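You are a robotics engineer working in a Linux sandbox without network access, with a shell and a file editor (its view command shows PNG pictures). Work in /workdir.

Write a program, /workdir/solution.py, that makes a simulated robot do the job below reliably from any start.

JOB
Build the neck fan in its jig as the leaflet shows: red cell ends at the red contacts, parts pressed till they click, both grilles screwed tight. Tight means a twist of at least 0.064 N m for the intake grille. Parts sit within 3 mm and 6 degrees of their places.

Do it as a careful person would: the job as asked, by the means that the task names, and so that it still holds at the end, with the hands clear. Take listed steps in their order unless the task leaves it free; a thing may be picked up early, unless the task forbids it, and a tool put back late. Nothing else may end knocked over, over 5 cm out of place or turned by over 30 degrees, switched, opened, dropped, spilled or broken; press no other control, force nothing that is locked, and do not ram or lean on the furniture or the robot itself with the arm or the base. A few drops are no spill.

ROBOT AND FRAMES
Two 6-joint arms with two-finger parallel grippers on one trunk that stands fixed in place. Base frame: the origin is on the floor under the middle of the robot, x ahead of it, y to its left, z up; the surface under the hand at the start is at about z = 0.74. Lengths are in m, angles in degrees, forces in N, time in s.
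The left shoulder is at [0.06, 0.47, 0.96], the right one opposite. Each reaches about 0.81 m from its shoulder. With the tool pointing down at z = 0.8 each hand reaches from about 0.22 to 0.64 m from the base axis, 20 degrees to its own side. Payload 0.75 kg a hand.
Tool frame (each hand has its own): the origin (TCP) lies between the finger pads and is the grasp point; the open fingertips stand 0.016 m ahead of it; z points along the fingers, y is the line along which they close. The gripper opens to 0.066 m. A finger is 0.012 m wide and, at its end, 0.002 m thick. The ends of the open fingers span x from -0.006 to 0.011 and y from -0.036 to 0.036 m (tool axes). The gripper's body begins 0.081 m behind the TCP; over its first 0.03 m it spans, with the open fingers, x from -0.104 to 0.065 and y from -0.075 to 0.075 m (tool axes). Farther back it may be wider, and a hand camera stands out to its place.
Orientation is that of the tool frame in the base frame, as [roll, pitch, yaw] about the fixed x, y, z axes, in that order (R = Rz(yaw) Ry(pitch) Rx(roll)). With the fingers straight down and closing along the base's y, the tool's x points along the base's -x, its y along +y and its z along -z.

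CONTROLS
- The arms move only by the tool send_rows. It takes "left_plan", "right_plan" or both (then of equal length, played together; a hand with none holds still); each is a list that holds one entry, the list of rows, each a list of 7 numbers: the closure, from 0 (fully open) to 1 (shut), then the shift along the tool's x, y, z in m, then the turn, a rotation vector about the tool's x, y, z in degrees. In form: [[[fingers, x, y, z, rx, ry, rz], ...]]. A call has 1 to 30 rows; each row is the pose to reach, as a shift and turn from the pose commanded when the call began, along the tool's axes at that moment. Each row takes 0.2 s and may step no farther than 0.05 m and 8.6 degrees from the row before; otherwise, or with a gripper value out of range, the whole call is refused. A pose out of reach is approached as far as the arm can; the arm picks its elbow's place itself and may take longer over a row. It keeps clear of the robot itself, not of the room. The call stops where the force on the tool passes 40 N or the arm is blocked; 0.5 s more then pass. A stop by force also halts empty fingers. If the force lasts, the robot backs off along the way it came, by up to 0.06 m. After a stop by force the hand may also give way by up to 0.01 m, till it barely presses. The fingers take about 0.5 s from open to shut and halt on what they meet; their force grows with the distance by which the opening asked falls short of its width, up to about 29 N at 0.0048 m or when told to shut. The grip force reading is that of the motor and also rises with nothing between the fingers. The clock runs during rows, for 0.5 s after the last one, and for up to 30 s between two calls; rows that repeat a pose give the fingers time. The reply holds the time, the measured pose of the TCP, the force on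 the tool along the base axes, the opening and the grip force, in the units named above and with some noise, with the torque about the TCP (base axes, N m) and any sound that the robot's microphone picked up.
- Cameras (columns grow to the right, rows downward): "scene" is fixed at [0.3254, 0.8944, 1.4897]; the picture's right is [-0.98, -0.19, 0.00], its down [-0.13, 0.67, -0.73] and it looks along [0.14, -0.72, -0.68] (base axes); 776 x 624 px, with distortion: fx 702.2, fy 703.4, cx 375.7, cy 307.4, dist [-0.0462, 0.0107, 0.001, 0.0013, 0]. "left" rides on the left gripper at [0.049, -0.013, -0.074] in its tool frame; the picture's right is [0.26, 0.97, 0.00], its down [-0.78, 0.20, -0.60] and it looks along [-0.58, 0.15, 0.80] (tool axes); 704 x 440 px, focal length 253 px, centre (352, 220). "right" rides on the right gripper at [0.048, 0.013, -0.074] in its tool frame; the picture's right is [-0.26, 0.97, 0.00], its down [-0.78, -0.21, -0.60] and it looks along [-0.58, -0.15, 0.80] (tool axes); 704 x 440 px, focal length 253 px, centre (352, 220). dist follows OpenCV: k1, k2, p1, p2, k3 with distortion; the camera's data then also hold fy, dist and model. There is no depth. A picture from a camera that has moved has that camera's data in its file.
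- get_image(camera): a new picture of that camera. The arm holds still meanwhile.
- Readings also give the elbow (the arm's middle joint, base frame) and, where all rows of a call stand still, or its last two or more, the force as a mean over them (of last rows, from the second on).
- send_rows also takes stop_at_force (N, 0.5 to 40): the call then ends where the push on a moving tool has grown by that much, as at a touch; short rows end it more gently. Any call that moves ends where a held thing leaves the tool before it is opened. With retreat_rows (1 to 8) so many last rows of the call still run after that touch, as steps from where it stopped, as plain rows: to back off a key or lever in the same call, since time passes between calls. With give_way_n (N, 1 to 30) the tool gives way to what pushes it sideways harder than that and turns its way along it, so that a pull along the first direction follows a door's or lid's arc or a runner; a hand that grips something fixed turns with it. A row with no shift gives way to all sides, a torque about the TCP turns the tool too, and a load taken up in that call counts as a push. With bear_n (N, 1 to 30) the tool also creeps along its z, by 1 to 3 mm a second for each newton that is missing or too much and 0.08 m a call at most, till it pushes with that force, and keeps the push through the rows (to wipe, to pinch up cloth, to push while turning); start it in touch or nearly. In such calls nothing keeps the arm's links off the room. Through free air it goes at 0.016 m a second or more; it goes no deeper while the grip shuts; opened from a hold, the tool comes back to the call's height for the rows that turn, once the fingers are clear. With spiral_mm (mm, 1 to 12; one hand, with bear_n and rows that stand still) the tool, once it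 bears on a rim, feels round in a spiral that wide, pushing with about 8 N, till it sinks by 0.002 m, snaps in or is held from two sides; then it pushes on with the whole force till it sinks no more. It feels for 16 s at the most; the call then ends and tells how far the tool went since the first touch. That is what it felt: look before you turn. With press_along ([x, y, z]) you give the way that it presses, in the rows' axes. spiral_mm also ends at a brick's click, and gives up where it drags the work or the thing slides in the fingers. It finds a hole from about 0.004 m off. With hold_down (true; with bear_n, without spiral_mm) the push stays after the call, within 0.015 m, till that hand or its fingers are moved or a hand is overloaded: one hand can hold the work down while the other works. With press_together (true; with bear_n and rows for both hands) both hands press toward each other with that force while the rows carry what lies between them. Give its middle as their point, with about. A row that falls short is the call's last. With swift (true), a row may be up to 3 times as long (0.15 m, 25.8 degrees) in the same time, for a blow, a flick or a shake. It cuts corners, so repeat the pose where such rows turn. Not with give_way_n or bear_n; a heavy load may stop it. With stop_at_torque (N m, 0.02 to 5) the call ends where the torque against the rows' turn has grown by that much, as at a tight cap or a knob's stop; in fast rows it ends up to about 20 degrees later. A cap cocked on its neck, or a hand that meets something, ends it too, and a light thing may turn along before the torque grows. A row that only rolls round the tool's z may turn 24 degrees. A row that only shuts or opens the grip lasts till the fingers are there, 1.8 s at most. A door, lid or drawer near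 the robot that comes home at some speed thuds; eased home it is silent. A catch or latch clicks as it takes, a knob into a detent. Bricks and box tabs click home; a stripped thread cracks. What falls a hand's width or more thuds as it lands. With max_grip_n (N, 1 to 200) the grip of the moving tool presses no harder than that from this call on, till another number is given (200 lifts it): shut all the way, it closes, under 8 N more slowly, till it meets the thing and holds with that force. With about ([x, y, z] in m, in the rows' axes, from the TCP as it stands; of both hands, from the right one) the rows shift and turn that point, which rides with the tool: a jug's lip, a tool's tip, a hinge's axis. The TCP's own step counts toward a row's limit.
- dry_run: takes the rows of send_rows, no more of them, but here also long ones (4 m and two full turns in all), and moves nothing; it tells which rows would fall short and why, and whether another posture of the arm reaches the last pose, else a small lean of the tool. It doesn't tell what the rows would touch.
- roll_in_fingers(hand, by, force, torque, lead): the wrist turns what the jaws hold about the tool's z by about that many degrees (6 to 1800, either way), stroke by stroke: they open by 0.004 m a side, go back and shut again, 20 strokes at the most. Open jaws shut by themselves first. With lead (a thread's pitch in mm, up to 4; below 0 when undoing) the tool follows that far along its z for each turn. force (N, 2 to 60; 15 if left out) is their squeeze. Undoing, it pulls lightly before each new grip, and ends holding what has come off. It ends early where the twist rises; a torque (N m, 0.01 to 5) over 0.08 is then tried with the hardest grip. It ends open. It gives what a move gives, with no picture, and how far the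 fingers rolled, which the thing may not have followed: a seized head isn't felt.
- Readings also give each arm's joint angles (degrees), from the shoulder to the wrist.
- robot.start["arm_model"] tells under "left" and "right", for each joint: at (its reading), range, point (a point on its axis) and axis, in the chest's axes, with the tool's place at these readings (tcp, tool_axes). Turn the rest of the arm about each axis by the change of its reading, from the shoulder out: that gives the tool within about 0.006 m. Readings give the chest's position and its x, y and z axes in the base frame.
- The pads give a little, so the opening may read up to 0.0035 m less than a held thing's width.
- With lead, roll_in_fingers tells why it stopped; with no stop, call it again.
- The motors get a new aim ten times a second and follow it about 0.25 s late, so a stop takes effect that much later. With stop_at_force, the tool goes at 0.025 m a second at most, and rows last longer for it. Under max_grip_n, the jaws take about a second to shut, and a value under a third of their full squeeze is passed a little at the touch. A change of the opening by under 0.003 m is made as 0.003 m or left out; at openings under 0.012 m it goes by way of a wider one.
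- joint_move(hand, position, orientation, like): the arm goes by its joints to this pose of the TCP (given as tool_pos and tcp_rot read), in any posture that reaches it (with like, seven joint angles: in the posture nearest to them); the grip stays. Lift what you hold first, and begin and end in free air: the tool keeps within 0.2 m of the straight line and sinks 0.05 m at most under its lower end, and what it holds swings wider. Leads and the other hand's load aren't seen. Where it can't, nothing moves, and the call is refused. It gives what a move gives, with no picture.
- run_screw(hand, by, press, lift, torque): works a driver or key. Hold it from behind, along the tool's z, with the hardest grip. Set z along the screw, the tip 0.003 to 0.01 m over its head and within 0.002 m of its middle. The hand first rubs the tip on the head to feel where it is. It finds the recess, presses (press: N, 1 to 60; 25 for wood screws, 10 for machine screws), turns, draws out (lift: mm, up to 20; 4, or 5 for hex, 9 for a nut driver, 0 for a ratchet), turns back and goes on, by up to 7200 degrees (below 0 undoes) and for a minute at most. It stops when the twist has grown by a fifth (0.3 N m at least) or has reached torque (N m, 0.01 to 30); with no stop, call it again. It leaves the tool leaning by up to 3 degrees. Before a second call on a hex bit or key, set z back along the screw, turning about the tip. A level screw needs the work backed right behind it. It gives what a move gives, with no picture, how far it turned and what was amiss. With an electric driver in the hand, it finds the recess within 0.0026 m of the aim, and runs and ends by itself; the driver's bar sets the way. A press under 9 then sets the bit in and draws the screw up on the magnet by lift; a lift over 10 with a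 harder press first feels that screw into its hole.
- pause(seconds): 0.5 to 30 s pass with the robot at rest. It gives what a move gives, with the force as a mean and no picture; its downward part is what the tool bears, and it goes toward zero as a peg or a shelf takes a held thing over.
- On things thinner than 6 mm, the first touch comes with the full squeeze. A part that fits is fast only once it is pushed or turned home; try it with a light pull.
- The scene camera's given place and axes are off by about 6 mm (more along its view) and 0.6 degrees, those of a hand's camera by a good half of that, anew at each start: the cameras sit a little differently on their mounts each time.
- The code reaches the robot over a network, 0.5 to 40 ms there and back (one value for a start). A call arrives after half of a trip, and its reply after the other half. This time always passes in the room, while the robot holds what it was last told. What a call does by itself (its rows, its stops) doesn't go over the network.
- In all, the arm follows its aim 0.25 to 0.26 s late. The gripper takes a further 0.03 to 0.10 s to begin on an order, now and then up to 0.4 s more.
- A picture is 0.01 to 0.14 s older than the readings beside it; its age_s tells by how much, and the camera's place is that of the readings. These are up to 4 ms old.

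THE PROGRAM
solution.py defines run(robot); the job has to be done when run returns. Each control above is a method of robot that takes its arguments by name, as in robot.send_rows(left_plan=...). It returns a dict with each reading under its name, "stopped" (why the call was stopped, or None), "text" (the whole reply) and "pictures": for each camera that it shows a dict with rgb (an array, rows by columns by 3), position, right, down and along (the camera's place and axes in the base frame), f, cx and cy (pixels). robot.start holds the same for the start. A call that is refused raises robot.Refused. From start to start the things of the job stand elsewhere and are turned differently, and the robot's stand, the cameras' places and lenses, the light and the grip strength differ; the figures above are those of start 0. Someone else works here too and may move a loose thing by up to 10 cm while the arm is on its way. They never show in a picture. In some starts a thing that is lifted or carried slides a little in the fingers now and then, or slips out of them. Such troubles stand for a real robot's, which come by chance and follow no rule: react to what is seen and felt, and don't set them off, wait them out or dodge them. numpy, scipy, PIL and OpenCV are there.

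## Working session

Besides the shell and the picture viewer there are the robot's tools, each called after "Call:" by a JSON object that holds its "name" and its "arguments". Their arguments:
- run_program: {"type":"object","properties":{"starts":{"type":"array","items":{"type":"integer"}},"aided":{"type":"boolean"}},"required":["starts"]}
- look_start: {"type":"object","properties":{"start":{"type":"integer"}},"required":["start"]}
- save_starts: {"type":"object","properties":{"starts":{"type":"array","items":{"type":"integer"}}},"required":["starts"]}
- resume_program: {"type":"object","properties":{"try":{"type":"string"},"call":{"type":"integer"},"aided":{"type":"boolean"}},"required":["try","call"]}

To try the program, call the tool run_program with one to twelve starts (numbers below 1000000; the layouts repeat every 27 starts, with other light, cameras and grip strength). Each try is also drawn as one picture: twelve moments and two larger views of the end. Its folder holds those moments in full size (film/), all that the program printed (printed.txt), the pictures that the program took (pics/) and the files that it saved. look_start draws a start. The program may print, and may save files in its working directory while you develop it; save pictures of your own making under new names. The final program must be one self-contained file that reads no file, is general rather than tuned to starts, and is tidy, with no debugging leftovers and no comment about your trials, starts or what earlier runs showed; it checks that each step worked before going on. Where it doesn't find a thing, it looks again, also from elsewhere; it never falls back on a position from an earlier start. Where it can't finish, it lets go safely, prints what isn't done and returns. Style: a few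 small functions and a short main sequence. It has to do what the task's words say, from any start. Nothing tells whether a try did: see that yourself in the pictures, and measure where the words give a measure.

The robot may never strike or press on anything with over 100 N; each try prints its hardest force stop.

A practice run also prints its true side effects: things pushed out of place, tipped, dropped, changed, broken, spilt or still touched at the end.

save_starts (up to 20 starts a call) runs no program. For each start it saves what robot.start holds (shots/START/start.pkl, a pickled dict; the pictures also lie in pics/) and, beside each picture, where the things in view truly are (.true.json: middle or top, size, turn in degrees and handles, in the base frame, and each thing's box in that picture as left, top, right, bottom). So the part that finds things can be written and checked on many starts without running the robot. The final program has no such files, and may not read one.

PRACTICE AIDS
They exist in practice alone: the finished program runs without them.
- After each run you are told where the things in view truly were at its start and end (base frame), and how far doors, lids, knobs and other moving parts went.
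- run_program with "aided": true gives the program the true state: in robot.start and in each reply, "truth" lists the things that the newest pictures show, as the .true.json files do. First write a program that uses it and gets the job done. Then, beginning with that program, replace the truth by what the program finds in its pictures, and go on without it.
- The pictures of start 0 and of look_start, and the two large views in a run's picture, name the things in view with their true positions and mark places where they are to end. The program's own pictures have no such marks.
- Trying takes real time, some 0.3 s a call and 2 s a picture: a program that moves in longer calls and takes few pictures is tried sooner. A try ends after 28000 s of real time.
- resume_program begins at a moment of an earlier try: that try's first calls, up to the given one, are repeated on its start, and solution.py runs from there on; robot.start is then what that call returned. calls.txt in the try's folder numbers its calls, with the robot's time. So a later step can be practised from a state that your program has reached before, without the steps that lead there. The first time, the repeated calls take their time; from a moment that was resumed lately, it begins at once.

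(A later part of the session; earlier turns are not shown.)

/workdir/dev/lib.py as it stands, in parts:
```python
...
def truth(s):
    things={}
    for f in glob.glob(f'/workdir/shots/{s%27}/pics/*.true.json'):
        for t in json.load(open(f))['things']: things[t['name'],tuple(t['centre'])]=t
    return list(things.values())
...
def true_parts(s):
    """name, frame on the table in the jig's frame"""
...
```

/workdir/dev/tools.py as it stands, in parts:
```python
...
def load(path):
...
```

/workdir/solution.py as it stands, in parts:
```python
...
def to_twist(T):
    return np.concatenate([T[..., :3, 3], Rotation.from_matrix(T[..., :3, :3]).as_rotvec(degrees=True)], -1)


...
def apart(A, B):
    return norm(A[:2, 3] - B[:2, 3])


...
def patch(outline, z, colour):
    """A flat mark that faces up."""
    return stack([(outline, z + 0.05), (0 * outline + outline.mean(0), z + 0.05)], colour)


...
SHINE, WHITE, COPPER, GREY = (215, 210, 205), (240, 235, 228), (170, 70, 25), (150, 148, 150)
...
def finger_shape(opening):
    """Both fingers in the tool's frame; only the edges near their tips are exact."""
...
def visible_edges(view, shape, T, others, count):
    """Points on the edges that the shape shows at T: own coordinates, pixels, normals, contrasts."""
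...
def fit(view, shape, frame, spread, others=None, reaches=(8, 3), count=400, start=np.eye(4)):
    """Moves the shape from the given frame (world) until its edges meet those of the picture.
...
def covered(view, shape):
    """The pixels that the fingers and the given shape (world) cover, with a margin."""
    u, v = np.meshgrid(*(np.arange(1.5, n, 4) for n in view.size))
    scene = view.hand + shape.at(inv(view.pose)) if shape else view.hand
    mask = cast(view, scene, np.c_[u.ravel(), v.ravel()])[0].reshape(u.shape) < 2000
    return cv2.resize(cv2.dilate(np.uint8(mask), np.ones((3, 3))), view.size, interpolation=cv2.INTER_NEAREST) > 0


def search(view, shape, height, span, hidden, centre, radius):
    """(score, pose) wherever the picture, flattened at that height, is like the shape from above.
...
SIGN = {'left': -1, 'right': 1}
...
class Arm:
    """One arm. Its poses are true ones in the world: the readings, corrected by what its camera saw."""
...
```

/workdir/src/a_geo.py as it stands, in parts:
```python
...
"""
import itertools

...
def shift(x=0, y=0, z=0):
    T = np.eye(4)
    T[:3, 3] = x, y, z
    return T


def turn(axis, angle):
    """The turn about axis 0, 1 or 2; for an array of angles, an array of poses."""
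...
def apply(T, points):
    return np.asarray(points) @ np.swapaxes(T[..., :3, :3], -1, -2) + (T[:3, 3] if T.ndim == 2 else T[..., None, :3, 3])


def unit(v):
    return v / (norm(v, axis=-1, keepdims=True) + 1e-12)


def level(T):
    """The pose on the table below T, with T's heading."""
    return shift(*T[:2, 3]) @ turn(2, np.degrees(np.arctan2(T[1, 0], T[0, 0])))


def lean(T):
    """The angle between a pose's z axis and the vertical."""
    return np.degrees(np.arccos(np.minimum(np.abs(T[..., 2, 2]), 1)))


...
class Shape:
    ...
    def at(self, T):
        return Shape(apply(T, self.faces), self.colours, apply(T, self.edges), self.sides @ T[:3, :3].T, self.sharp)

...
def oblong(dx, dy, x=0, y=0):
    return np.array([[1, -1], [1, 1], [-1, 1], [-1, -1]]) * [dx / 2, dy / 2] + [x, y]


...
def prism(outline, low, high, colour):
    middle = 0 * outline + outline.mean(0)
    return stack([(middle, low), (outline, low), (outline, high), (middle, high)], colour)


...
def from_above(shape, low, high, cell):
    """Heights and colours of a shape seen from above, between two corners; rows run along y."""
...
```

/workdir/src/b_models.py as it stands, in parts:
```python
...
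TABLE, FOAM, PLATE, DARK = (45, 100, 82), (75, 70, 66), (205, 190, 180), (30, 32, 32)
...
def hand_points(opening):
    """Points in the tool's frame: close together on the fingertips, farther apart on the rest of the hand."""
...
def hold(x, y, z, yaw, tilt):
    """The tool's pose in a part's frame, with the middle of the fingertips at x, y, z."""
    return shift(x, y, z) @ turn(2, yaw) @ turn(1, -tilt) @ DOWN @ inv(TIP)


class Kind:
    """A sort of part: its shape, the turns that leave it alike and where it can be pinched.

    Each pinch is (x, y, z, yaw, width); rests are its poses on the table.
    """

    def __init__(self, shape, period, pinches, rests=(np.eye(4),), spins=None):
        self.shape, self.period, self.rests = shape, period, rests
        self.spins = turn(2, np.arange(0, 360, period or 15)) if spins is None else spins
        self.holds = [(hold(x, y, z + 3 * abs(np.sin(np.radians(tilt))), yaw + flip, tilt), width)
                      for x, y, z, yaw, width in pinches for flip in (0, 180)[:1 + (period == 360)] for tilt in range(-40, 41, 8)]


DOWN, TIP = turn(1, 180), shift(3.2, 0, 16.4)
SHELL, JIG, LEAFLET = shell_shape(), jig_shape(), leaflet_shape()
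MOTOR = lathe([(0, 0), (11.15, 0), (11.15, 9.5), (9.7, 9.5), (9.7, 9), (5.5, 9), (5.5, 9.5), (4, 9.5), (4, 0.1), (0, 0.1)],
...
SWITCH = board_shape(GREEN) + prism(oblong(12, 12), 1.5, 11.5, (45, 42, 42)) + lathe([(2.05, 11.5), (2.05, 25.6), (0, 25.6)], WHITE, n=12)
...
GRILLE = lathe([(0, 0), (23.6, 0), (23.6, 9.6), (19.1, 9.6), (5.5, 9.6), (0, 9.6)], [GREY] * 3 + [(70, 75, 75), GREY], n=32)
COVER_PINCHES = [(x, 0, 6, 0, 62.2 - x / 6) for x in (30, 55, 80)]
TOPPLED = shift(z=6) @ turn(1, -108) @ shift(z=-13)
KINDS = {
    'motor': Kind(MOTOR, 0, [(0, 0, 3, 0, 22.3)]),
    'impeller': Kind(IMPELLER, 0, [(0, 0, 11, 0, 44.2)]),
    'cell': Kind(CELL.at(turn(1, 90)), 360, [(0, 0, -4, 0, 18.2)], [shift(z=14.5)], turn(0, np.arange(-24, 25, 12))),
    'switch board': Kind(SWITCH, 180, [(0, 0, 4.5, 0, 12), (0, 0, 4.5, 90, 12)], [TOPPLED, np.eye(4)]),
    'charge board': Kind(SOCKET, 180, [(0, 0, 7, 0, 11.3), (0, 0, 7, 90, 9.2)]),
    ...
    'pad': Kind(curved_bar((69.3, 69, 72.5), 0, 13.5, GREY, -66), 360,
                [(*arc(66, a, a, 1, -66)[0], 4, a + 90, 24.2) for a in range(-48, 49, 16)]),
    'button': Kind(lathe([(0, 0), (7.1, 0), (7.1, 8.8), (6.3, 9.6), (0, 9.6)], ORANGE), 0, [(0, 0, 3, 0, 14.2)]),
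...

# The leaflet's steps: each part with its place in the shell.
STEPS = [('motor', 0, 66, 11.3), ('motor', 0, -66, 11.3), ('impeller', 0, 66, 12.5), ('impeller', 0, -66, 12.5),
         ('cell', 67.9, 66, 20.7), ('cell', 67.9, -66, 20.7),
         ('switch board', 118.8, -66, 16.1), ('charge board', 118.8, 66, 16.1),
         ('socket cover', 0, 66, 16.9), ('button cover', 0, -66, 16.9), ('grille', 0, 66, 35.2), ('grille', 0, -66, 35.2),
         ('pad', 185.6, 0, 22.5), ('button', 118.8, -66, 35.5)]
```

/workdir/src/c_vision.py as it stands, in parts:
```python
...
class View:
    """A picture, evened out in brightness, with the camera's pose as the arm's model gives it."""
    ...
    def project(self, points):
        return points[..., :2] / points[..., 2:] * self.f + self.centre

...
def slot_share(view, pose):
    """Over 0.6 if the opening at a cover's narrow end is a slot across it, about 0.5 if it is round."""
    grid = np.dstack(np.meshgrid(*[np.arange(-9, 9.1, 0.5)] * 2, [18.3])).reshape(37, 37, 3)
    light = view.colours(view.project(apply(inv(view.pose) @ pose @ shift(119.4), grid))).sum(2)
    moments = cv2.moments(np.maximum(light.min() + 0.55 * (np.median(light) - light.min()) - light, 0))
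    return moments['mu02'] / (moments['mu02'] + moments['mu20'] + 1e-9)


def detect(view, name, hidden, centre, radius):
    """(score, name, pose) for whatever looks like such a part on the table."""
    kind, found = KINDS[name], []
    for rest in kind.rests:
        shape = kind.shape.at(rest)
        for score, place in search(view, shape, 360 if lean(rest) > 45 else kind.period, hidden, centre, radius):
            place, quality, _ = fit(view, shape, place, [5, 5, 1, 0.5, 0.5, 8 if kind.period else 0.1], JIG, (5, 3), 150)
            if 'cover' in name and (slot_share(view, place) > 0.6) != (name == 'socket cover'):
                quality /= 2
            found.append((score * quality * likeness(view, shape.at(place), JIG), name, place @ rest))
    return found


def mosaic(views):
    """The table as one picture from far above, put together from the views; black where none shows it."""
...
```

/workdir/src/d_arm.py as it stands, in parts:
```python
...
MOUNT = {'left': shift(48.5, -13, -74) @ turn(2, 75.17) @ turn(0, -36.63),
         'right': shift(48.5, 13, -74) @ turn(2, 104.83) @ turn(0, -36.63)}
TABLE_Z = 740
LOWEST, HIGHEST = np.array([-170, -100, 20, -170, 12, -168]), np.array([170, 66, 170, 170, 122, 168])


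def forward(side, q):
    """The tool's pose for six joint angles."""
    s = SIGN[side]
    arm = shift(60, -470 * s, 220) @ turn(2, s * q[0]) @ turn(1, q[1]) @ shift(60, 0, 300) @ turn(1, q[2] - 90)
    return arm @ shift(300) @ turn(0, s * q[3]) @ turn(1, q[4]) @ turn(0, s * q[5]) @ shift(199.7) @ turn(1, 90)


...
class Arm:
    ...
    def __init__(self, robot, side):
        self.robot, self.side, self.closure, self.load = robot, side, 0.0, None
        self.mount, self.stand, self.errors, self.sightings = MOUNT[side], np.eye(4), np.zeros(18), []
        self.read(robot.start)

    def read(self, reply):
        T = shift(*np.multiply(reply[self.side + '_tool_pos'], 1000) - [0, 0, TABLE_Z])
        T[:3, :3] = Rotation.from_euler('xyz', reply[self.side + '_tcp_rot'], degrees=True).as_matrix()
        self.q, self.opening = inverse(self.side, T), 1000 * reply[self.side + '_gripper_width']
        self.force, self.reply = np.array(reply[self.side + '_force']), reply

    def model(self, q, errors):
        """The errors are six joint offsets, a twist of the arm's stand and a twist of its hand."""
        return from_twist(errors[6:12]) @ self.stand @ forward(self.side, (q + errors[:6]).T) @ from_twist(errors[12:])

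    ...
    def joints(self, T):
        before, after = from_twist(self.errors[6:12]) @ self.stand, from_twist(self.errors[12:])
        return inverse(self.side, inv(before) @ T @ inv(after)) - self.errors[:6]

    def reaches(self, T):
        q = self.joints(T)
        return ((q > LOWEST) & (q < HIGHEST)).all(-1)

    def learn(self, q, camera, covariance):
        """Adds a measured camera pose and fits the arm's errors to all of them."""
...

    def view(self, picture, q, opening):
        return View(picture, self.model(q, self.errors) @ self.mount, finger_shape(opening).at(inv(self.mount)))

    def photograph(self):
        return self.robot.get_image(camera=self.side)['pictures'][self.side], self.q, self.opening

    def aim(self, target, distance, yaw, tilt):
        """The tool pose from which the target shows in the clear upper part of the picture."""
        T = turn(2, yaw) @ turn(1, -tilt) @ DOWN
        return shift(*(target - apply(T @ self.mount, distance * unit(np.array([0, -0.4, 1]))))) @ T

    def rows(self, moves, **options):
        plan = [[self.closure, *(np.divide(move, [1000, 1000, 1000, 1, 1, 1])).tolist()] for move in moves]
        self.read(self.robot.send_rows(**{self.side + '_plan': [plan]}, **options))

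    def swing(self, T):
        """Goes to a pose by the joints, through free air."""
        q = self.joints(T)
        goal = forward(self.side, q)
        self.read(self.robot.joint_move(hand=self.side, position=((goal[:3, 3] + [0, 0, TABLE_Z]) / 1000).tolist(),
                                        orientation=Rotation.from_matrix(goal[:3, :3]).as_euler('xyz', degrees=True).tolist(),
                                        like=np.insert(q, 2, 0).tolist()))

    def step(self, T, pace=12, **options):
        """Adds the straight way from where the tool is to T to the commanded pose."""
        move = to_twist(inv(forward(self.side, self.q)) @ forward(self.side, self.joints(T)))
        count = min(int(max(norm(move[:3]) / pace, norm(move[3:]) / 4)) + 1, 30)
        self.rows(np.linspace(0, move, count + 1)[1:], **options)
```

```bash
cd /workdir/src; sed -i 's/(slot_share(view, place) > 0.6)/(slot_share(view, place) > 0.66)/; s/"""Over 0.6 if the opening at/"""About 0.85 if the opening at/' c_vision.py
python - <<'E'
p='b_models.py'; s=open(p).read()
a=s.index('class Kind:'); b=s.index('DOWN, TIP')
s=s[:a]+'''class Kind:
    """A sort of part: its shape, the angle after which it is alike again (0 if round) and where it can be pinched.

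    Each pinch is (x, y, z, yaw, width). Rests are its poses on the table, spins the turns that make no difference.
    """

    def __init__(self, shape, period, pinches, rests=(np.eye(4),), spins=None, tilts=range(-40, 41, 8)):
        self.shape, self.period, self.rests = shape, period, rests
        self.spins = turn(2, np.arange(0, 360, period or 15)) if spins is None else spins
        self.holds = [(hold(x, y, z + 3 * abs(np.sin(np.radians(tilt))), yaw, tilt) @ inv(TIP), width)
                      for x, y, z, yaw, width in pinches for tilt in tilts]
        self.radius = norm(shape.faces[..., :2], axis=-1).max()


'''+s[b:]
s=s.replace("turn(1, -tilt) @ DOWN @ inv(TIP)\n","turn(1, -tilt) @ DOWN @ inv(TIP)\n")
s=s.replace("yaw, tilt) @ inv(TIP), width)","yaw, tilt), width)")
s=s.replace("COVER_PINCHES = [(x, 0, 6, 0, 62.2 - x / 6) for x in (30, 55, 80)]","COVER_PINCHES = [(x, 0, 6, yaw, 62.2 - x / 6) for x in (35, 55, 80) for yaw in (0, 180)]")
s=s.replace("[(0, 0, -4, 0, 18.2)]","[(0, 0, -4, yaw, 18.2) for yaw in (0, 180)]")
s=s.replace("4, a + 90, 24.2) for a in range(-48, 49, 16)]","4, a + yaw, 24.2) for a in range(-48, 49, 16) for yaw in (90, -90)]")
s=s.replace("\n# The leaflet's steps","""
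# A toppled switch board is pinched aslant and let go leaning a little, so that it settles upright.
RIGHTING = Kind(SWITCH, 360, [(0, 0, 7, 0, 12)], [shift(z=5.5) @ turn(1, -30)], tilts=(-62, -70))
RIGHTING.holds += [(turn(2, 180) @ T, width) for T, width in Kind(SWITCH, 360, [(0, 0, 7, 0, 12)], tilts=(62, 70)).holds]

# The leaflet's steps""")
open(p,'w').write(s)
E
cat > e_bench.py <<'E'


# ---------------------------------------------------------------- the bench and the ways across it

HOVER, PLAY = 65, 10


class Trouble(Exception):
    """A step that did not work."""


class Part:
    def __init__(self, name, *place):
        self.name, self.kind, self.goal = name, KINDS[name], shift(*place)
        self.pose, self.fitted = None, False

    @property
    def shape(self):
        return self.kind.shape.at(self.pose)


class Relief:
    """The heights of whatever stands on the table, grown sideways by 1, 6 and 15 mm."""

    LOW, HIGH = np.array([-550, -750]), np.array([650, 750])

    def __init__(self, shape):
        heights = from_above(shape, self.LOW, self.HIGH, 1)[0].copy()
        self.fine, self.near, self.wide = (cv2.dilate(heights, np.ones((2 * r + 1, 2 * r + 1))) for r in (1, 6, 15))

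    def gap(self, heights, points):
        """The least height of each set of points above the relief."""
        i, j = np.moveaxis(np.clip(points[..., :2] - self.LOW, 0, self.HIGH - self.LOW - 1).astype(int), -1, 0)
        return (points[..., 2] - heights[j, i]).min(-1)


def strain(arm, poses, opening, relief):
    """How awkward each of these tool poses is to come down to; infinite if out of reach or obstructed."""
    q, cost = arm.joints(poses), np.full(poses.shape[:-2], np.inf)
    ok = arm.reaches(poses) & arm.reaches(shift(z=HOVER) @ poses)
    T, (tips, body) = poses[ok], hand_points(opening)
    room, tips = relief.gap(relief.wide, apply(T, body)), apply(T, tips)
    gaze = np.degrees(np.arccos(-T[:, 2, :3] @ unit(TIP[:3, 3] - arm.mount[:3, 3])))
    posture = (lean(T) / 25) ** 2 + (gaze / 55) ** 4 + (np.maximum(55 - q[ok][:, 2], 0) / 20) ** 2 + (q[ok][:, 5] / 160) ** 4
    crowding = 1.5 * (relief.gap(relief.near, tips) < 0) + np.clip(1 - room / 25, 0, 1)
    cost[ok] = np.where((relief.gap(relief.fine, tips) > 0.3) & (room > 5), posture + crowding, np.inf)
    return cost


def carries(arm, kind, source, targets, relief, care):
    """For each target pose the cheapest way of one arm to take the part there: costs, and (tool pose, hold, width, target)."""
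    costs, ways = np.full(len(targets), np.inf), [None] * len(targets)
    spun = targets[:, None] @ kind.spins
    for grip, width in kind.holds:
        starts = source @ kind.spins @ grip
        picking = 0.5 * strain(arm, starts, width + PLAY, relief)
        if picking.min() < costs.max():
            total = picking.min() + care * strain(arm, spun @ grip, width + PLAY / 2, relief)
            for k in np.flatnonzero(total.min(1) < costs):
                costs[k], ways[k] = total[k].min(), (arm, starts[picking.argmin()], grip, width, spun[k, total[k].argmin()])
    return costs, ways


class Bench:
    def __init__(self, robot):
        self.arms = [Arm(robot, side) for side in SIGN]
        self.parts = [Part(*step) for step in STEPS]
        self.furniture, self.top = JIG, None

    def relief(self, without=None):
        return Relief(self.furniture + SHELL + sum(p.shape for p in self.parts if p.pose is not None and p is not without))

    def assembly(self):
        return SHELL + sum(p.shape for p in self.parts if p.fitted)

    def spots(self, kind, relief):
        """Poses on the table in which a part has room around it."""
        red, green, blue = np.moveaxis(self.top.rgb, -1, 0)
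        bare = cv2.morphologyEx(np.uint8((green > red + 10) & (green > blue - 5)), cv2.MORPH_CLOSE, np.ones((5, 5)))
        places = np.array([shift(x, y) @ turn(2, yaw) for x in range(-170, 200, 40) for y in range(-380, 381, 40)
                           for yaw in range(0, kind.period or 1, 45)])
        points = kind.shape.faces.reshape(-1, 3) * [1, 1, 0]
        low, high = points.min(0) - 14, points.max(0) + 14
        ground = apply(places, [(x, y, 0) for x in np.linspace(low[0], high[0], 9) for y in np.linspace(low[1], high[1], 5)])
        u, v = np.moveaxis(self.top.project(apply(inv(self.top.pose), ground)).astype(int), -1, 0)
        return places[(relief.gap(relief.wide, ground) >= 0) & bare[v, u].all(1)]

    def route(self, part):
        """The next leg of a part's way, and whether it ends in the shell or only on the table."""
        relief, toppled = self.relief(without=part), lean(part.pose) > 45
        kind, legs = RIGHTING if toppled else part.kind, []
        for arm in self.arms * (not toppled):
            costs, ways = carries(arm, kind, part.pose, part.goal[None], relief, 1)
            legs.append((costs[0], ways[0], True))
        if part.name != 'cell' and min([np.inf] + [leg[0] for leg in legs]) > 2:
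            spots = self.spots(kind, relief)
            onward = np.min([onward_costs(arm, part, spots, relief) for arm in self.arms], 0)
            good = np.argsort(onward)[:150]
            for arm in self.arms:
                costs, ways = carries(arm, kind, part.pose, spots[good] @ kind.rests[-1], relief, 0.5)
                k = np.argmin(costs + onward[good])
                legs.append((costs[k] + onward[good[k]] + 1.5, ways[k], False))
        cost, way, final = min(legs, key=lambda leg: leg[0])
        if cost == np.inf:
            raise Trouble('no hand can take it to its place')
        self.cost = cost
        return *way, final


def onward_costs(arm, part, spots, relief):
    """The cost of one arm's taking the part from each spot to its place."""
    kind, costs = part.kind, np.full(len(spots), np.inf)
    for grip, width in kind.holds:
        placing = strain(arm, part.goal @ kind.spins @ grip, width + PLAY / 2, relief).min()
        if placing < costs.max():
            costs = np.minimum(costs, placing + 0.5 * strain(arm, spots[:, None] @ kind.spins @ grip, width + PLAY, relief).min(1))
    return costs
E
cd ../dev; cat > t6.py <<'E'
from lib import *
def bench_of(s):
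    T=truth(s); sh=[t for t in T if 'shell' in t['name']][0]; o=np.array(sh['centre'])*1000-[83.5,0,0]
    b=Bench(Fake); stand=shift(-o[0],-o[1])
    for a in b.arms: a.stand=stand
    b.furniture=JIG+LEAFLET.at(shift(260))+prism(oblong(300,1300,15),0,95,DARK).at(stand)
    b.top=View({'rgb': np.zeros((350, 275, 3)), 'f': 2500, 'cx': 125, 'cy': 175}, shift(z=1e4) @ turn(0, 180), None); b.top.rgb[:,125-45:]=TABLE
    tp=true_parts(s)
    for n in KINDS:
        L=sorted([F for m,F in tp if m==n],key=lambda F:-F[1,3]); P=[p for p in b.parts if p.name==n]
        if len(L)<len(P): print(s,'missing',n); 
        for p,F in zip(P,L): p.pose=F@KINDS[n].rests[0]
    return b,o
if __name__=='__main__':
  for s in map(int,sys.argv[1:]):
    b,o=bench_of(s); t=time.time(); out=[]
    for p in b.parts:
        if p.pose is None: continue
        txt=p.name[:4]+':'
        for _ in range(3):
            try: arm,T,grip,w,target,final=b.route(p)
            except Trouble as e: txt+='FAIL'; break
            txt+=f'{arm.side[0].upper()}{lean(T):.0f}/{lean(target@grip):.0f}'+(f'({b.cost:.1f})' if final else '>')
            p.pose=target if final else level(target)
            if final: break
        p.pose=p.goal; p.fitted=True; out.append(txt)
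    print(s,o[:2],f'{time.time()-t:.0f}s',' '.join(out),flush=True)
E
(timeout 500 python t6.py 0 1 2 3 4 5 > /tmp/o1 2>&1 &  timeout 500 python t6.py 11 22 9 10 14 21 > /tmp/o2 2>&1; wait); cat /tmp/o1 /tmp/o2
```

```text
0 [419.5 170. ] 4s moto:R16/16>L0/0(0.1) moto:L24/24(2.2) impe:L0/0(0.1) impe:L8/8(0.7) cell:L0/0(0.1) cell:L0/0(0.1) swit:FAIL char:L16/16(1.0) sock:L0/0(0.1) butt:L0/0(0.6) gril:R32/32>L0/0(0.1) gril:R16/16>L0/0(0.1) pad:FAIL butt:L8/8(0.8)
1 [419.5  20. ] 4s moto:L0/0(0.1) moto:R0/0(0.1) impe:R8/8>L0/0(0.1) impe:R0/0(0.1) cell:L0/0(0.3) cell:L8/25(3.5) swit:FAIL char:L16/16(1.1) sock:L0/0(0.1) butt:L0/0>R0/0(0.4) gril:R0/0>L0/0(0.1) gril:R0/0(0.1) pad:R32/32(4.7) butt:R24/24(1.9)
2 [370.5  70. ] 3s moto:R0/0>L0/0(0.1) moto:R0/0(0.1) impe:L24/24(1.8) impe:R0/0(0.1) cell:L0/0(0.1) cell:L0/12(0.4) swit:FAIL char:L0/0(0.1) sock:L0/0(0.1) butt:L8/8(0.4) gril:R8/8>L8/8(0.2) gril:R0/0(0.1) pad:R32/32(4.4) butt:L16/16(1.8)
3 [469.5  20. ] 5s moto:R0/0>L0/0(0.1) moto:R8/8(0.4) impe:R0/0>L0/0(0.1) impe:R8/8(0.4) cell:L0/12(1.0) cell:FAIL swit:FAIL char:R0/0>L24/24(2.2) sock:L8/8(0.4) butt:L0/0>R16/16(1.1) gril:R0/0>L0/0(0.1) gril:R8/8(0.4) pad:FAIL butt:R32/32(3.8)
4 [419.5  20. ] 5s moto:L0/0(0.1) moto:R0/0(0.1) impe:R0/0>L0/0(0.1) impe:R0/0(0.1) cell:L0/0(0.3) cell:L8/25(3.5) swit:FAIL char:R8/8>L16/16(1.1) sock:L0/0(0.1) butt:L0/0>R0/0(0.4) gril:R0/0>L0/0(0.1) gril:R0/0(0.1) pad:FAIL butt:R24/24(2.0)
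5 [420.5 170. ] 4s moto:L0/0(0.1) moto:R0/0>L8/8(0.5) impe:L0/0(0.1) impe:L0/0(0.1) cell:L0/0(0.1) cell:L0/0(0.1) swit:L38/40>L8/8(2.2) char:L0/0(0.1) sock:L0/0(0.1) butt:L0/0(0.2) gril:R32/32>L0/0(0.1) gril:L8/8(0.6) pad:R24/24>L8/8(0.6) butt:L8/8(0.8)
11 [519.5  70. ] 5s moto:R8/8>L0/0(0.2) moto:R24/24(3.8) impe:R8/8>L0/0(0.2) impe:R24/24(2.3) cell:L16/16(1.4) cell:FAIL swit:FAIL char:R0/0>L24/24(2.9) sock:L8/8(0.5) butt:FAIL gril:R24/24>L0/0(0.2) gril:R24/24(2.5) pad:FAIL butt:FAIL
22 [519.5 120. ] 5s moto:L0/0(0.1) moto:L24/24(3.5) impe:R32/32>L0/0(0.1) impe:R32/32(3.8) cell:L8/8(0.6) cell:L32/32(3.5) swit:FAIL char:L24/24(2.2) sock:L0/0(0.2) butt:L24/24(2.4) gril:R24/24>L8/8(0.4) gril:R0/0>L16/16(1.2) pad:FAIL butt:L40/40(7.2)
9 [470.5  70. ] 4s moto:L0/0(0.1) moto:R16/16(1.2) impe:R0/0>L0/0(0.1) impe:R16/16(1.2) cell:L0/12(0.3) cell:L27/27(3.9) swit:FAIL char:L16/16(1.3) sock:L0/0(0.1) butt:L0/0>L24/24(2.3) gril:R8/8>L0/0(0.1) gril:R16/16(1.2) pad:FAIL butt:R40/40(6.4)
10 [470.5  70. ] 4s moto:R8/8>L0/0(0.1) moto:R16/16(1.2) impe:L0/0(0.1) impe:R16/16(1.2) cell:L0/12(0.3) cell:L24/27(3.8) swit:FAIL char:L16/16(1.3) sock:L0/0(0.1) butt:L24/24(2.4) gril:R8/8>L0/0(0.1) gril:R16/16(1.2) pad:FAIL butt:R40/40(6.4)
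14 [469.5  70. ] 4s moto:L0/0(0.1) moto:L16/16(1.2) impe:R0/0>L0/0(0.1) impe:R16/16(1.2) cell:L0/12(0.3) cell:L24/27(3.8) swit:FAIL char:L16/16(1.3) sock:L0/0(0.2) butt:L24/24(2.6) gril:R32/32>L0/0(0.1) gril:R16/16(1.2) pad:FAIL butt:L32/32(5.9)
21 [469.5  70. ] 4s moto:L0/0(0.1) moto:R16/16(1.2) impe:R0/0>L16/16(1.3) impe:R16/16(1.2) cell:L0/12(0.3) cell:L24/27(3.8) swit:FAIL char:L16/16(1.3) sock:L0/0(0.1) butt:L24/24(2.3) gril:R8/8>L0/0(0.1) gril:R16/16(1.2) pad:FAIL butt:L32/32(5.8)
```

```bash
cd /workdir/src; python - <<'E'
p='b_models.py'; s=open(p).read()
s=s.replace("[(0, 0, -4, yaw, 18.2) for yaw in (0, 180)], [shift(z=14.5)]","[(0, 0, -4, yaw, 18.2) for yaw in (0, 180)], [shift(z=14.5), shift(z=9.1)]")
a=s.index('# A toppled switch'); b=s.index("# The leaflet's steps")
s=s[:a]+'''# A toppled switch board can be carried as it lies, or pinched aslant and let go leaning, so that it settles upright.
LYING = Kind(SWITCH, 360, [(0, 0, 7, 0, 12)], [TOPPLED], tilts=range(-128, -69, 10))
RIGHTING = Kind(SWITCH, 360, [(0, 0, 7, 0, 12)], [shift(z=5.5) @ turn(1, -30)], tilts=(-62, -70))
for toppled in (LYING, RIGHTING):
    toppled.holds += [(grip @ TIP @ turn(2, 180) @ inv(TIP), width) for grip, width in toppled.holds]

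'''+s[b:]
open(p,'w').write(s)
p='e_bench.py'; s=open(p).read()
a=s.index('def carries'); b=s.index('class Bench')
s=s[:a]+'''def cheapest(arms, kind, sources, targets, onward, relief, care):
    """For each source pose, the cost of the best leg to any target plus its onward cost; and that leg for the first."""
    costs, best = np.full(len(sources), np.inf), None
    near = np.argsort(onward)[:300]
    starts, ends = sources[:, None] @ kind.spins, targets[near, None] @ kind.spins
    for arm, (grip, width) in itertools.product(arms, kind.holds):
        if not arm.reaches(starts @ grip).any():
            continue
        placing = care * strain(arm, ends @ grip, width + PLAY / 2, relief) + onward[near, None]
        if placing.min() < costs.max():
            picking = 0.5 * strain(arm, starts @ grip, width + PLAY, relief)
            if picking[0].min() + placing.min() < costs[0]:
                best = Leg(arm, starts[0, picking[0].argmin()], grip, width, ends.reshape(-1, 4, 4)[placing.argmin()], len(targets) == 1)
            costs = np.minimum(costs, picking.min(1) + placing.min())
    return costs, best


'''+s[b:]
a=s.index('    def route(')
s=s[:a]+'''    def route(self, part):
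        """The next leg of the part's best way: straight to its place, or by way of free spots on the table."""
        relief, toppled = self.relief(without=part), lean(part.pose) > 45
        spots = self.spots(part.kind, 360 if toppled else part.kind.period, relief)
        targets, onward, legs = part.goal[None], np.zeros(1), []
        stages = [(part.kind, part.kind.rests[-1])] * 2 + ([(RIGHTING, TOPPLED), (LYING, TOPPLED)] if toppled else [(part.kind, part.kind.rests[-1])])
        for k, (kind, rest) in enumerate(stages):
            costs, leg = cheapest(self.arms, kind, np.r_[[part.pose], spots @ rest], spots @ kind.rests[-1] if k else targets,
                                  onward, relief, 0.5 if k else 1)
            legs.append((costs[0], leg))
            onward = np.minimum(costs[1:] + 1.5, onward if k and kind is part.kind else np.inf)
            if min(cost for cost, _ in legs) <= onward.min():
                break
        cost, leg = min(legs, key=lambda item: item[0])
        if leg is None:
            raise Trouble('no hand can take it to its place')
        self.cost = cost
        return leg
'''
s=s.replace("def spots(self, kind, relief):","def spots(self, kind, period, relief):").replace("range(0, kind.period or 1, 45)","range(0, period or 1, 45)").replace("range(-170, 200, 40) for y in range(-380, 381, 40)","range(-175, 200, 50) for y in range(-400, 401, 50)")
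s=s.replace("HOVER, PLAY = 65, 10\n","HOVER, PLAY = 65, 10\nLeg = collections.namedtuple('Leg', 'arm source grip width target final')\n")
open(p,'w').write(s)
p='a_geo.py'; s=open(p).read(); s=s.replace("import itertools","import collections\nimport itertools"); open(p,'w').write(s)
E
cd ../dev; python - <<'E'
s=open('t6.py').read()
s=s.replace("for _ in range(3)","for _ in range(5)").replace("try: arm,T,grip,w,target,final=b.route(p)","try: arm,T,grip,w,target,final=b.route(p); T=T@grip").replace("p.pose=target if final else level(target)","p.pose=target if final or lean(target)>45 else level(target)@p.kind.rests[-1]")
s=s.replace("LEAFLET.at(shift(260))","LEAFLET.at(shift({22:251,11:289,3:328,0:312}.get(s,280)))")
open('t6.py','w').write(s)
E
(timeout 500 python t6.py 0 1 2 3 4 5 > /tmp/o1 2>&1 &  timeout 500 python t6.py 11 22 9 10 14 21 > /tmp/o2 2>&1; wait); cat /tmp/o1 /tmp/o2
```

```text
0 [419.5 170. ] 13s moto:R0/0>L0/0(0.1) moto:R0/0>L0/0(0.1) impe:L0/0(0.1) impe:L8/8(0.7) cell:L0/0(0.1) cell:L0/0(0.1) swit:L20/20>R38/40>L8/8(2.2) char:L16/16(1.0) sock:L0/0(0.1) butt:L0/0(0.6) gril:R32/32>L0/0(0.1) gril:R16/16>L0/0(0.1) pad:FAIL butt:L8/8(0.8)
1 [419.5  20. ] 14s moto:L0/0(0.1) moto:R0/0(0.1) impe:R8/8>L0/0(0.1) impe:R0/0(0.1) cell:L0/0(0.3) cell:L0/0>R12/12(0.5) swit:L0/0>R38/40>R24/24(3.3) char:L16/16(1.1) sock:L0/0(0.1) butt:L0/0>R0/0(0.4) gril:R0/0>L0/0(0.1) gril:R0/0(0.1) pad:R32/32(4.7) butt:R24/24(1.9)
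2 [370.5  70. ] 14s moto:R8/8>L8/8(0.2) moto:R0/0(0.1) impe:L24/24(1.8) impe:R0/0(0.1) cell:L0/0(0.1) cell:L0/12(0.4) swit:R0/0>L38/40>L16/16(3.2) char:L0/0(0.1) sock:L0/0(0.1) butt:L8/8(0.4) gril:R8/8>L8/8(0.2) gril:R0/0(0.1) pad:R8/8>L8/8(0.9) butt:L16/16(1.8)
3 [469.5  20. ] 19s moto:R0/0>L0/0(0.2) moto:R8/8(0.4) impe:R0/0>L0/0(0.2) impe:R8/8(0.4) cell:L0/12(1.0) cell:L0/0>R24/24(1.8) swit:FAIL char:R0/0>L24/24(2.2) sock:L8/8(0.4) butt:L8/8>R16/16(1.1) gril:R0/0>L0/0(0.1) gril:R8/8(0.4) pad:R8/8>L8/8>L32/32(5.2) butt:R32/32(3.8)
4 [419.5  20. ] 27s moto:L0/0(0.1) moto:R0/0(0.1) impe:R0/0>L0/0(0.1) impe:R0/0(0.1) cell:L0/0(0.3) cell:L0/0>R0/12(0.4) swit:R0/0>L38/40>R24/24(3.3) char:R8/8>L16/16(1.1) sock:L0/0(0.1) butt:L0/0>R0/0(0.4) gril:R0/0>L0/0(0.1) gril:R0/0(0.1) pad:R24/24>L0/0>L24/24(2.6) butt:R24/24(2.0)
5 [420.5 170. ] 14s moto:L0/0(0.1) moto:R0/0>L16/16(1.3) impe:L0/0(0.1) impe:L0/0(0.1) cell:L0/0(0.1) cell:L0/0(0.1) swit:L38/40>L8/8(2.3) char:L0/0(0.1) sock:L0/0(0.1) butt:L0/0(0.2) gril:R32/32>L0/0(0.1) gril:L8/8(0.6) pad:R24/24>L8/8(0.4) butt:L8/8(0.8)
11 [519.5  70. ] 8s moto:R8/8>L0/0(0.1) moto:R24/24(3.8) impe:R8/8>L0/0(0.1) impe:R24/24(2.3) cell:L16/16(1.4) cell:FAIL swit:FAIL char:R0/0>L24/24(2.9) sock:L8/8(0.5) butt:FAIL gril:R24/24>L0/0(0.2) gril:R24/24(2.5) pad:FAIL butt:FAIL
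22 [519.5 120. ] 13s moto:L0/0(0.1) moto:L24/24(3.5) impe:FAIL impe:R32/32(3.8) cell:L8/8(0.6) cell:L32/32(3.5) swit:FAIL char:L24/24(2.2) sock:L0/0(0.2) butt:L24/24(2.4) gril:R24/24>L8/8(0.5) gril:R0/0>L16/16(1.2) pad:R40/40>R0/0>L32/32(4.9) butt:L40/40(7.2)
9 [470.5  70. ] 15s moto:L0/0(0.1) moto:R16/16(1.2) impe:R0/0>L0/0(0.1) impe:R16/16(1.2) cell:L0/12(0.3) cell:L27/27(3.9) swit:FAIL char:L16/16(1.3) sock:L0/0(0.1) butt:L0/0>L24/24(2.3) gril:R8/8>L0/0(0.1) gril:R16/16(1.2) pad:R24/24>L32/32(4.5) butt:R40/40(6.4)
10 [470.5  70. ] 8s moto:R40/40>L0/0(0.1) moto:R16/16(1.2) impe:L0/0(0.1) impe:R16/16(1.2) cell:L0/12(0.3) cell:L24/27(3.8) swit:FAIL char:L16/16(1.3) sock:L0/0(0.1) butt:L24/24(2.4) gril:R8/8>L0/0(0.1) gril:R16/16(1.2) pad:FAIL butt:R40/40(6.4)
14 [469.5  70. ] 13s moto:L0/0(0.1) moto:L16/16(1.2) impe:R0/0>L0/0(0.1) impe:R16/16(1.2) cell:L0/12(0.3) cell:L24/27(3.8) swit:FAIL char:L16/16(1.3) sock:L0/0(0.2) butt:L24/24(2.6) gril:R32/32>L0/0(0.1) gril:R16/16(1.2) pad:R8/8>L0/0>L24/24(2.9) butt:L32/32(5.9)
21 [469.5  70. ] 17s moto:L0/0(0.1) moto:R16/16(1.2) impe:R0/0>L24/24(1.9) impe:R16/16(1.2) cell:L0/12(0.3) cell:L24/27(3.8) swit:FAIL char:L16/16(1.3) sock:L0/0(0.1) butt:L24/24(2.3) gril:R8/8>L0/0(0.1) gril:R16/16(1.2) pad:R32/32>L32/32(4.5) butt:L32/32(5.8)
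```

```bash
cd /workdir/src; python - <<'E'
p='d_arm.py'; s=open(p).read()
a=s.index('    def view(')
s=s[:a]+'''    def view(self, picture, q, opening):
        return View(picture, self.model(q, self.errors) @ self.mount, finger_shape(opening).at(inv(self.mount)))

    def photograph(self):
        reply = self.robot.get_image(camera=self.side)
        return reply['pictures'][self.side], self.q, self.opening

    def find_mount(self):
        """Measures where the camera sits from where it sees the fingertips."""
        upright = turn(0, 180)
        view = View(self.photograph()[0], upright @ MOUNT[self.side], None)
        tool, quality, _ = fit(view, finger_shape(self.opening), upright, [3, 3, 3, 0.2, 0.2, 0.2], reaches=(30, 10, 4, 3))
        self.mount = inv(tool) @ view.pose
        return quality > 0.75

    def aim(self, target, distance, yaw, tilt):
        """The tool pose from which the target shows in the clear upper part of the picture."""
        T = turn(2, yaw) @ turn(1, -tilt) @ DOWN
        return shift(*(target - apply(T @ self.mount, distance * unit(np.array([0, -0.4, 1]))))) @ T

    def rows(self, moves, **options):
        plan = [[self.closure, *(np.divide(move, [1000, 1000, 1000, 1, 1, 1])).tolist()] for move in moves]
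        self.read(self.robot.send_rows(**{self.side + '_plan': [plan]}, **options))

    def open_to(self, opening, **options):
        self.closure = float(np.clip(1 - opening / 66, 0, 1))
        self.rows(np.zeros((3, 6)), **options)

    def swing(self, q):
        """Goes to these joint angles, through free air."""
        goal, self.slack = forward(self.side, q), SLACK * np.sign(q - self.q)
        self.read(self.robot.joint_move(hand=self.side, position=((goal[:3, 3] + [0, 0, TABLE_Z]) / 1000).tolist(),
                                        orientation=Rotation.from_matrix(goal[:3, :3]).as_euler('xyz', degrees=True).tolist(),
                                        like=np.insert(q, 2, 0).tolist()))

    def step(self, T, pace=12, **options):
        """Adds the way from where the tool is to T to the commanded pose, and what the joints' friction will hold back."""
        start, wanted = self.q, self.joints(T) - self.q
        push = wanted + SLACK * np.clip(wanted / 0.04, -1, 1) - self.slack
        move = to_twist(inv(forward(self.side, start)) @ forward(self.side, start + push))
        count = min(int(max(norm(move[:3]) / pace, norm(move[3:]) / 4)) + 1, 30)
        self.rows(np.linspace(0, move, count + 1)[1:], **options)
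        self.slack = np.clip(self.slack + push - (self.q - start), -SLACK, SLACK)
'''
s=s.replace("self.robot, self.side, self.closure, self.load = robot, side, 0.0, None","self.robot, self.side, self.closure, self.load, self.slack = robot, side, 0.0, None, np.zeros(6)")
s=s.replace("MOUNT[side], np.eye(4), np.zeros(18), []","MOUNT[side], shift(-420, -60), np.zeros(18), []")
s=s.replace("TABLE_Z = 740\n","TABLE_Z = 740\nSLACK = np.array([0.25, 0.55, 0.3, 0.25, 0.12, 0.25])\nPARKED = np.array([15, -10, 115, 0, 75, 15])\n")
open(p,'w').write(s)

p='e_bench.py'; s=open(p).read()
s+='''
    def travel(self, arm, goal):
        """Goes to these joint angles by the most direct way that clears everything; the other arm stands aside."""
        for other in self.arms:
            if other is not arm and np.abs(other.q - PARKED).max() > 10:
                self.travel_alone(other, PARKED)
        self.travel_alone(arm, goal)

    def travel_alone(self, arm, goal):
        relief, points = self.relief(without=arm.load), np.concatenate(hand_points(arm.opening))[::2]
        if arm.load:
            points = np.r_[points, apply(inv(arm.grip), arm.load.kind.shape.faces.mean(1))]

        def room(path):
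            qs = np.concatenate([np.linspace(a, b, 25) for a, b in zip([arm.q] + path, path)])
            return min(relief.gap(relief.wide, apply(arm.model(qs, arm.errors), points)).min(), 18)
        ends = np.array([arm.q, goal])
        raised = [arm.joints(shift(z=z) @ arm.model(ends, arm.errors)).clip(LOWEST, HIGHEST) for z in (30, 80)]
        tucked = np.where([1, 0, 0, 1, 0, 1], ends, PARKED)
        for q in max(([*way, goal] for way in [[], *raised, tucked]), key=room):
            arm.swing(q)

    def look_at(self, arm, target, distance=310, yaws=range(-60, 61, 20)):
        """A shot of a point from the handiest pose, or None if the arm cannot get it into view."""
        poses = np.array([arm.aim(np.array(target), distance, yaw, tilt) for yaw in yaws for tilt in (-15, 0, 15, 30)])
        cost = strain(arm, shift(z=-40) @ poses, 66, self.relief())
        if cost.min() < np.inf:
            self.travel(arm, arm.joints(poses[cost.argmin()]))
            return arm.photograph()
'''
open(p,'w').write(s)
E
cat > f_survey.py <<'E'


# ---------------------------------------------------------------- looking around

def sight_jig(arm, shot):
    """Looks for the jig in a shot, and corrects the arm's model by it."""
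    view, jig = arm.view(*shot), JIG + SHELL
    guesses = [np.eye(4)] + [pose for _, pose in search(view, jig, 360, covered(view, None), (80, 0), 260)[:2]]
    frame, quality, covariance = max((fit(view, jig, guess, [20, 20, 10, 4, 4, 4], reaches=(20, 10, 4, 3), count=800)
                                      for guess in guesses), key=lambda result: result[1])
    if quality > 0.72:
        if not arm.sightings:
            arm.stand = inv(level(frame)) @ arm.stand
        arm.learn(shot[1], inv(frame) @ view.pose, covariance)


def calibrate(bench, arm):
    """Finds the jig and takes it in from several sides; returns the shots."""
    shots, s = [], SIGN[arm.side]
    for x, y in ((40, 0), (40, 150), (40, -150), (-60, 0), (120, 0)):
        if not arm.sightings:
            shots.append(bench.look_at(arm, (x, y, 0), 350, [20 * s]))
            if shots[-1]:
                sight_jig(arm, shots[-1])
    for x, yaw, distance in ((70, 0, 330), (70, 70, 270), (70, -50, 270), (60, 30, 220), (100, 100, 330), (40, -20, 250)):
        if 0 < len(arm.sightings) < 5:
            shots.append(bench.look_at(arm, (x, -20 * s, 0), distance, [yaw * s]))
            if shots[-1]:
                sight_jig(arm, shots[-1])
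    if len(arm.sightings) < 2:
        raise Trouble('the jig was not found')
    return [arm.view(*shot) for shot in shots if shot]


def find_furniture(bench, views):
    """The jig, the robot's trunk and the leaflet."""
    top, foot = mosaic(views), patch(oblong(60, 420, 30), 0, WHITE) + patch(oblong(110, 470, 5), -0.02, TABLE)
    guesses = [pose for _, pose in search(top, foot, 96, top.rgb.max(2) == 0, (330, 0), 150)[:2]]
    fits = [fit(view, LEAFLET, guess, [15, 15, 0.5, 0.1, 0.1, 4], reaches=(15, 6, 3)) for view in views for guess in guesses]
    sure = [(np.trace(covariance) / quality ** 8, k) for k, (_, quality, covariance) in enumerate(fits) if quality > 0.7]
    leaflet = [fits[min(sure)[1]][0]] if sure else guesses
    return JIG + prism(oblong(300, 1300, 15), 0, 95, DARK).at(bench.arms[0].stand) + sum(LEAFLET.at(pose) for pose in leaflet)


def overlaps(name, pose, other_name, other_pose):
    """Whether two finds are too close to be two things."""
    a, b = (apply(T, KINDS[n].shape.faces.mean(1)[::3])[:, :2] for n, T in ((name, pose), (other_name, other_pose)))
    return any(cv2.pointPolygonTest(cv2.convexHull(np.float32(p)), q.mean(0).tolist(), True) > -3 for p, q in ((a, b), (b, a)))


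def finds_in(bench, view, names, centre=None, radius=280):
    """Whatever the view shows of these kinds of part, within the arms' reach."""
    if centre is None:
        ray = view.pose[:3, :3] @ [0, -0.3, 1]
        centre = (view.pose[:3, 3] - ray * view.pose[2, 3] / ray[2])[:2]
    hidden = covered(view, bench.furniture)
    return [find for name in names for find in detect(view, name, hidden, centre, radius)
            if find[0] > 0.05 and abs(find[2][1, 3] - bench.arms[0].stand[1, 3]) < 640]


def distinct(finds, known):
    """The best find at each place, best first, apart from the places of the known parts."""
    kept = [(1, part.name, part.pose) for part in known]
    for find in sorted(finds, key=lambda find: -find[0] - KINDS[find[1]].radius / 1000):
        if not any(overlaps(*find[1:], *other[1:]) for other in kept):
            kept.append(find)
    return kept[len(known):]


def look_closer(bench, name, pose, distance=190):
    """What the nearer arm finds of this kind around a doubtful place."""
    for arm in sorted(bench.arms, key=lambda arm: apart(pose, arm.stand @ shift(60, -470 * SIGN[arm.side]))):
        shot = bench.look_at(arm, pose[:3, 3], distance, range(-120, 121, 20))
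        if shot:
            return finds_in(bench, arm.view(*shot), [name], pose[:2, 3], 120)
    return []


def survey(bench, views=()):
    """Looks over the whole table and gives a pose to each part that has none."""
    views, missing = list(views), [part for part in bench.parts if part.pose is None]
    known, names = [part for part in bench.parts if part.pose is not None], list(dict.fromkeys(part.name for part in missing))
    for arm in sorted(bench.arms, key=lambda arm: -np.abs(arm.q - PARKED).max()):
        for x, y in ((-140, 110), (0, 220), (170, 230), (200, 420), (40, 420), (-120, 380)):
            shot = bench.look_at(arm, (x, -y * SIGN[arm.side], 0))
            views += [arm.view(*shot)] if shot else []
    bench.top = bench.top or mosaic(views)
    finds = [find for view in views for find in finds_in(bench, view, names)]
    for name in names:
        parts = [part for part in missing if part.name == name]
        for score, _, pose in [find for find in distinct(finds, known) if find[1] == name][:len(parts) + 5]:
            if score < SURE and sum(find[0] > SURE and find[1] == name for find in distinct(finds, known)) < len(parts):
                finds += look_closer(bench, name, pose)
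        poses = [pose for score, other, pose in distinct(finds, known) if other == name and score > 0.2][:len(parts)]
        for part, pose in zip(parts, sorted(poses, key=lambda pose: -pose[1, 3])):
            part.pose = pose


def get_bearings(bench):
    for arm in bench.arms:
        arm.swing(PARKED)
    views = []
    for arm in bench.arms:
        for swing in (0, 25, 50):
            if arm.find_mount():
                break
            arm.swing(PARKED + [swing, 10, -10, 0, 0, 0])
        arm.stand = bench.arms[0].stand
        views += calibrate(bench, arm)
    bench.furniture = find_furniture(bench, views)
    survey(bench, views)
E
sed -i 's/^HOVER, PLAY = 65, 10/HOVER, PLAY, SURE = 65, 10, 0.36/' e_bench.py
cd ../dev; cat > harness.py <<'E'


# ================= development harness
import pickle as _pk, base64 as _b64, zlib as _zl, time as _tm, io as _io
np.set_printoptions(precision=2, suppress=True, linewidth=170)
class Proxy:
    def __init__(s, r, n=0): s.r, s.n, s.start, s.Refused = r, n, r.start, r.Refused
    def __getattr__(s, k):
        f = getattr(s.r, k)
        def g(**kw):
            out = f(**kw); s.n += 1; s.last = out
            return out
        return g
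class _P(_pk.Pickler):
    def persistent_id(s, o):
        if isinstance(o, Proxy): return 'robot'
        if isinstance(o, Kind): return 'K' + [n for n in KINDS if KINDS[n] is o][0]
        if isinstance(o, type) and o.__name__ in ('Bench', 'Arm', 'Part', 'Shape', 'View'): return 'C' + o.__name__
def checkpoint(bench, tag):
    r = bench.arms[0].robot
    for a in bench.arms: a.reply = {k: v for k, v in a.reply.items() if k != 'pictures'}
    f = _io.BytesIO(); _P(f).dump(bench)
    open(f'ck_{tag}_{r.n}.pkl', 'wb').write(_zl.compress(f.getvalue())); print('CHECKPOINT', tag, r.n)
def restore(robot, blob):
    class U(_pk.Unpickler):
        def persistent_load(s, i): return robot if i == 'robot' else KINDS[i[1:]] if i[0] == 'K' else globals()[i[1:]]
    b = U(_io.BytesIO(_zl.decompress(_b64.b64decode(blob)))).load()
    for a in b.arms: a.read(robot.start)
    for p, st in zip(b.parts, STEPS):
        if not p.fitted: p.goal = shift(*st[1:])
    return b
_shots = []
def snap(view, shapes, at, r=70, z=3, text=''):
    c = view.project(apply(inv(view.pose), np.array(at, float)))
    M = np.float32([[z, 0, z * (r - c[0])], [0, z, z * (r - c[1])]])
    img = cv2.warpAffine(np.clip(view.rgb, 0, 255).astype(np.uint8), M, (2 * r * z, 2 * r * z), flags=cv2.INTER_CUBIC)
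    for k, S in enumerate(shapes):
        oth = sum([view.hand] + [O.at(inv(view.pose)) for O in shapes if O is not S])
        for p in visible_edges(view, S, inv(view.pose), oth, 1200)[1]: cv2.circle(img, tuple(np.int32(np.round(M @ [*p, 1]))), 0, [(255, 0, 255), (255, 255, 0), (0, 255, 255)][k], -1)
    cv2.putText(img, f'{len(_shots)} {text}', (3, 14), 0, .5, (255, 255, 255)); _shots.append(1)
    cv2.imwrite(f'snap_{len(_shots) - 1:03d}.png', img[:, :, ::-1])
E
cat > build.py <<'E'
"""build.py experiment.py [checkpoint]"""
import sys,glob,base64
s=''.join(open(f).read() for f in sorted(glob.glob('/workdir/src/[a-y]_*.py')))
s+=open('/workdir/dev/harness.py').read()
if len(sys.argv)>2:
    f=sorted(glob.glob(sys.argv[2]))[-1]; n=int(f[:-4].split('_')[-1]); print(f,n)
    s+=f'\nBLOB={base64.b64encode(open(f,"rb").read())!r}\nCALL={n}\n'
else: s+='\nBLOB=None\nCALL=0\n'
s+=open(sys.argv[1]).read()
compile(s,'solution.py','exec'); open('/workdir/solution.py','w').write(s)
E
cat > x1.py <<'E'
def run(robot):
    robot=Proxy(robot); bench=Bench(robot); t=_tm.time()
    get_bearings(bench)
    for a in bench.arms: print(a.side,len(a.sightings),a.errors,to_twist(inv(a.stand)))
    for p in bench.parts: print(p.name,None if p.pose is None else to_twist(p.pose))
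    print(_tm.time()-t); checkpoint(bench,'survey')
    cv2.imwrite('top.png',np.clip(bench.top.rgb[:,:,::-1],0,255))
E
python build.py x1.py
```

```text
(no output)
```

Call:
{"name": "run_program", "arguments": {"starts": [2]}}

```text
start 2: the program crashed; ended at 3 s after 3 calls; force stops 0; side effects: none; picture: runs/010_start2/film.png
truly, at the start (base frame, m): blower motor middle [0.502, -0.107, 0.745], turned 146.0 degrees; white impeller middle [0.324, -0.132, 0.749], turned 173.0 degrees; purple cell middle [0.31, 0.344, 0.754], turned -92.0 degrees; charge board middle [0.361, 0.248, 0.748], turned -135.0 degrees; socket cover middle [0.505, 0.26, 0.749], turned -90.0 degrees; intake grille middle [0.488, -0.166, 0.745], turned -92.0 degrees; blower motor middle [0.302, -0.211, 0.745], turned -140.0 degrees; white impeller middle [0.411, -0.204, 0.749], turned 155.0 degrees; purple cell middle [0.308, 0.3, 0.754], turned -92.0 degrees; switch board middle [0.252, -0.275, 0.746], turned -100.0 degrees; button cover middle [0.454, 0.423, 0.749], turned -118.0 degrees; intake grille middle [0.337, -0.318, 0.745], turned -15.0 degrees; orange button middle [0.281, -0.018, 0.745], turned 13.0 degrees; neck pad middle [0.577, -0.243, 0.747], turned -102.0 degrees; neck fan shell middle [0.454, 0.07, 0.765], turned -90.0 degrees; cell cradle middle [0.309, 0.323, 0.744], turned -92.0 degrees
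truly, at the end (base frame, m): blower motor middle [0.502, -0.107, 0.745], turned 146.0 degrees; white impeller middle [0.324, -0.132, 0.749], turned 173.0 degrees; purple cell middle [0.31, 0.344, 0.754], turned -92.0 degrees; charge board middle [0.361, 0.248, 0.748], turned -135.0 degrees; socket cover middle [0.505, 0.26, 0.749], turned -90.0 degrees; intake grille middle [0.488, -0.166, 0.745], turned -92.0 degrees; blower motor middle [0.302, -0.211, 0.745], turned -140.0 degrees; white impeller middle [0.411, -0.204, 0.749], turned 155.0 degrees; purple cell middle [0.308, 0.3, 0.754], turned -92.0 degrees; switch board middle [0.252, -0.275, 0.746], turned -100.0 degrees; button cover middle [0.454, 0.423, 0.749], turned -118.0 degrees; intake grille middle [0.337, -0.318, 0.745], turned -15.0 degrees; neck pad middle [0.577, -0.243, 0.747], turned -102.0 degrees; cell cradle middle [0.309, 0.323, 0.744], turned -92.0 degrees; neck fan shell middle [0.454, 0.07, 0.765], turned -90.0 degrees
Traceback (most recent call last):
  File "solution.py", line 891, in run
    get_bearings(bench)
    ~~~~~~~~~~~~^^^^^^^
  File "solution.py", line 842, in get_bearings
    views += calibrate(bench, arm)
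             ~~~~~~~~~^^^^^^^^^^^^
  File "solution.py", line 755, in calibrate
    shots.append(bench.look_at(arm, (x, y, 0), 350, [20 * s]))
                 ~~~~~~~~~~~~~^^^^^^^^^^^^^^^^^^^^^^^^^^^^^^^
  File "solution.py", line 730, in look_at
    cost = strain(arm, shift(z=-40) @ poses, 66, self.relief())
                                                 ~~~~~~~~~~~^^
  File "solution.py", line 670, in relief
    return Relief(self.furniture + SHELL + sum(p.shape for p in self.parts if p.pose is not None and p is not without))
                  ~~~~~~~~~~~~~~~~~~~~~~~^~~~~~~~~~~~~~~~~~~~~~~~~~~~~~~~~~~~~~~~~~~~~~~~~~~~~~~~~~~~~~~~~~~~~~~~~~~~~
  File "solution.py", line 74, in __add__
    return Shape(*(np.concatenate(pair) for pair in zip(vars(self).values(), vars(other).values())))
                                                                             ~~~~^^^^^^^
TypeError: vars() argument must have __dict__ attribute
```

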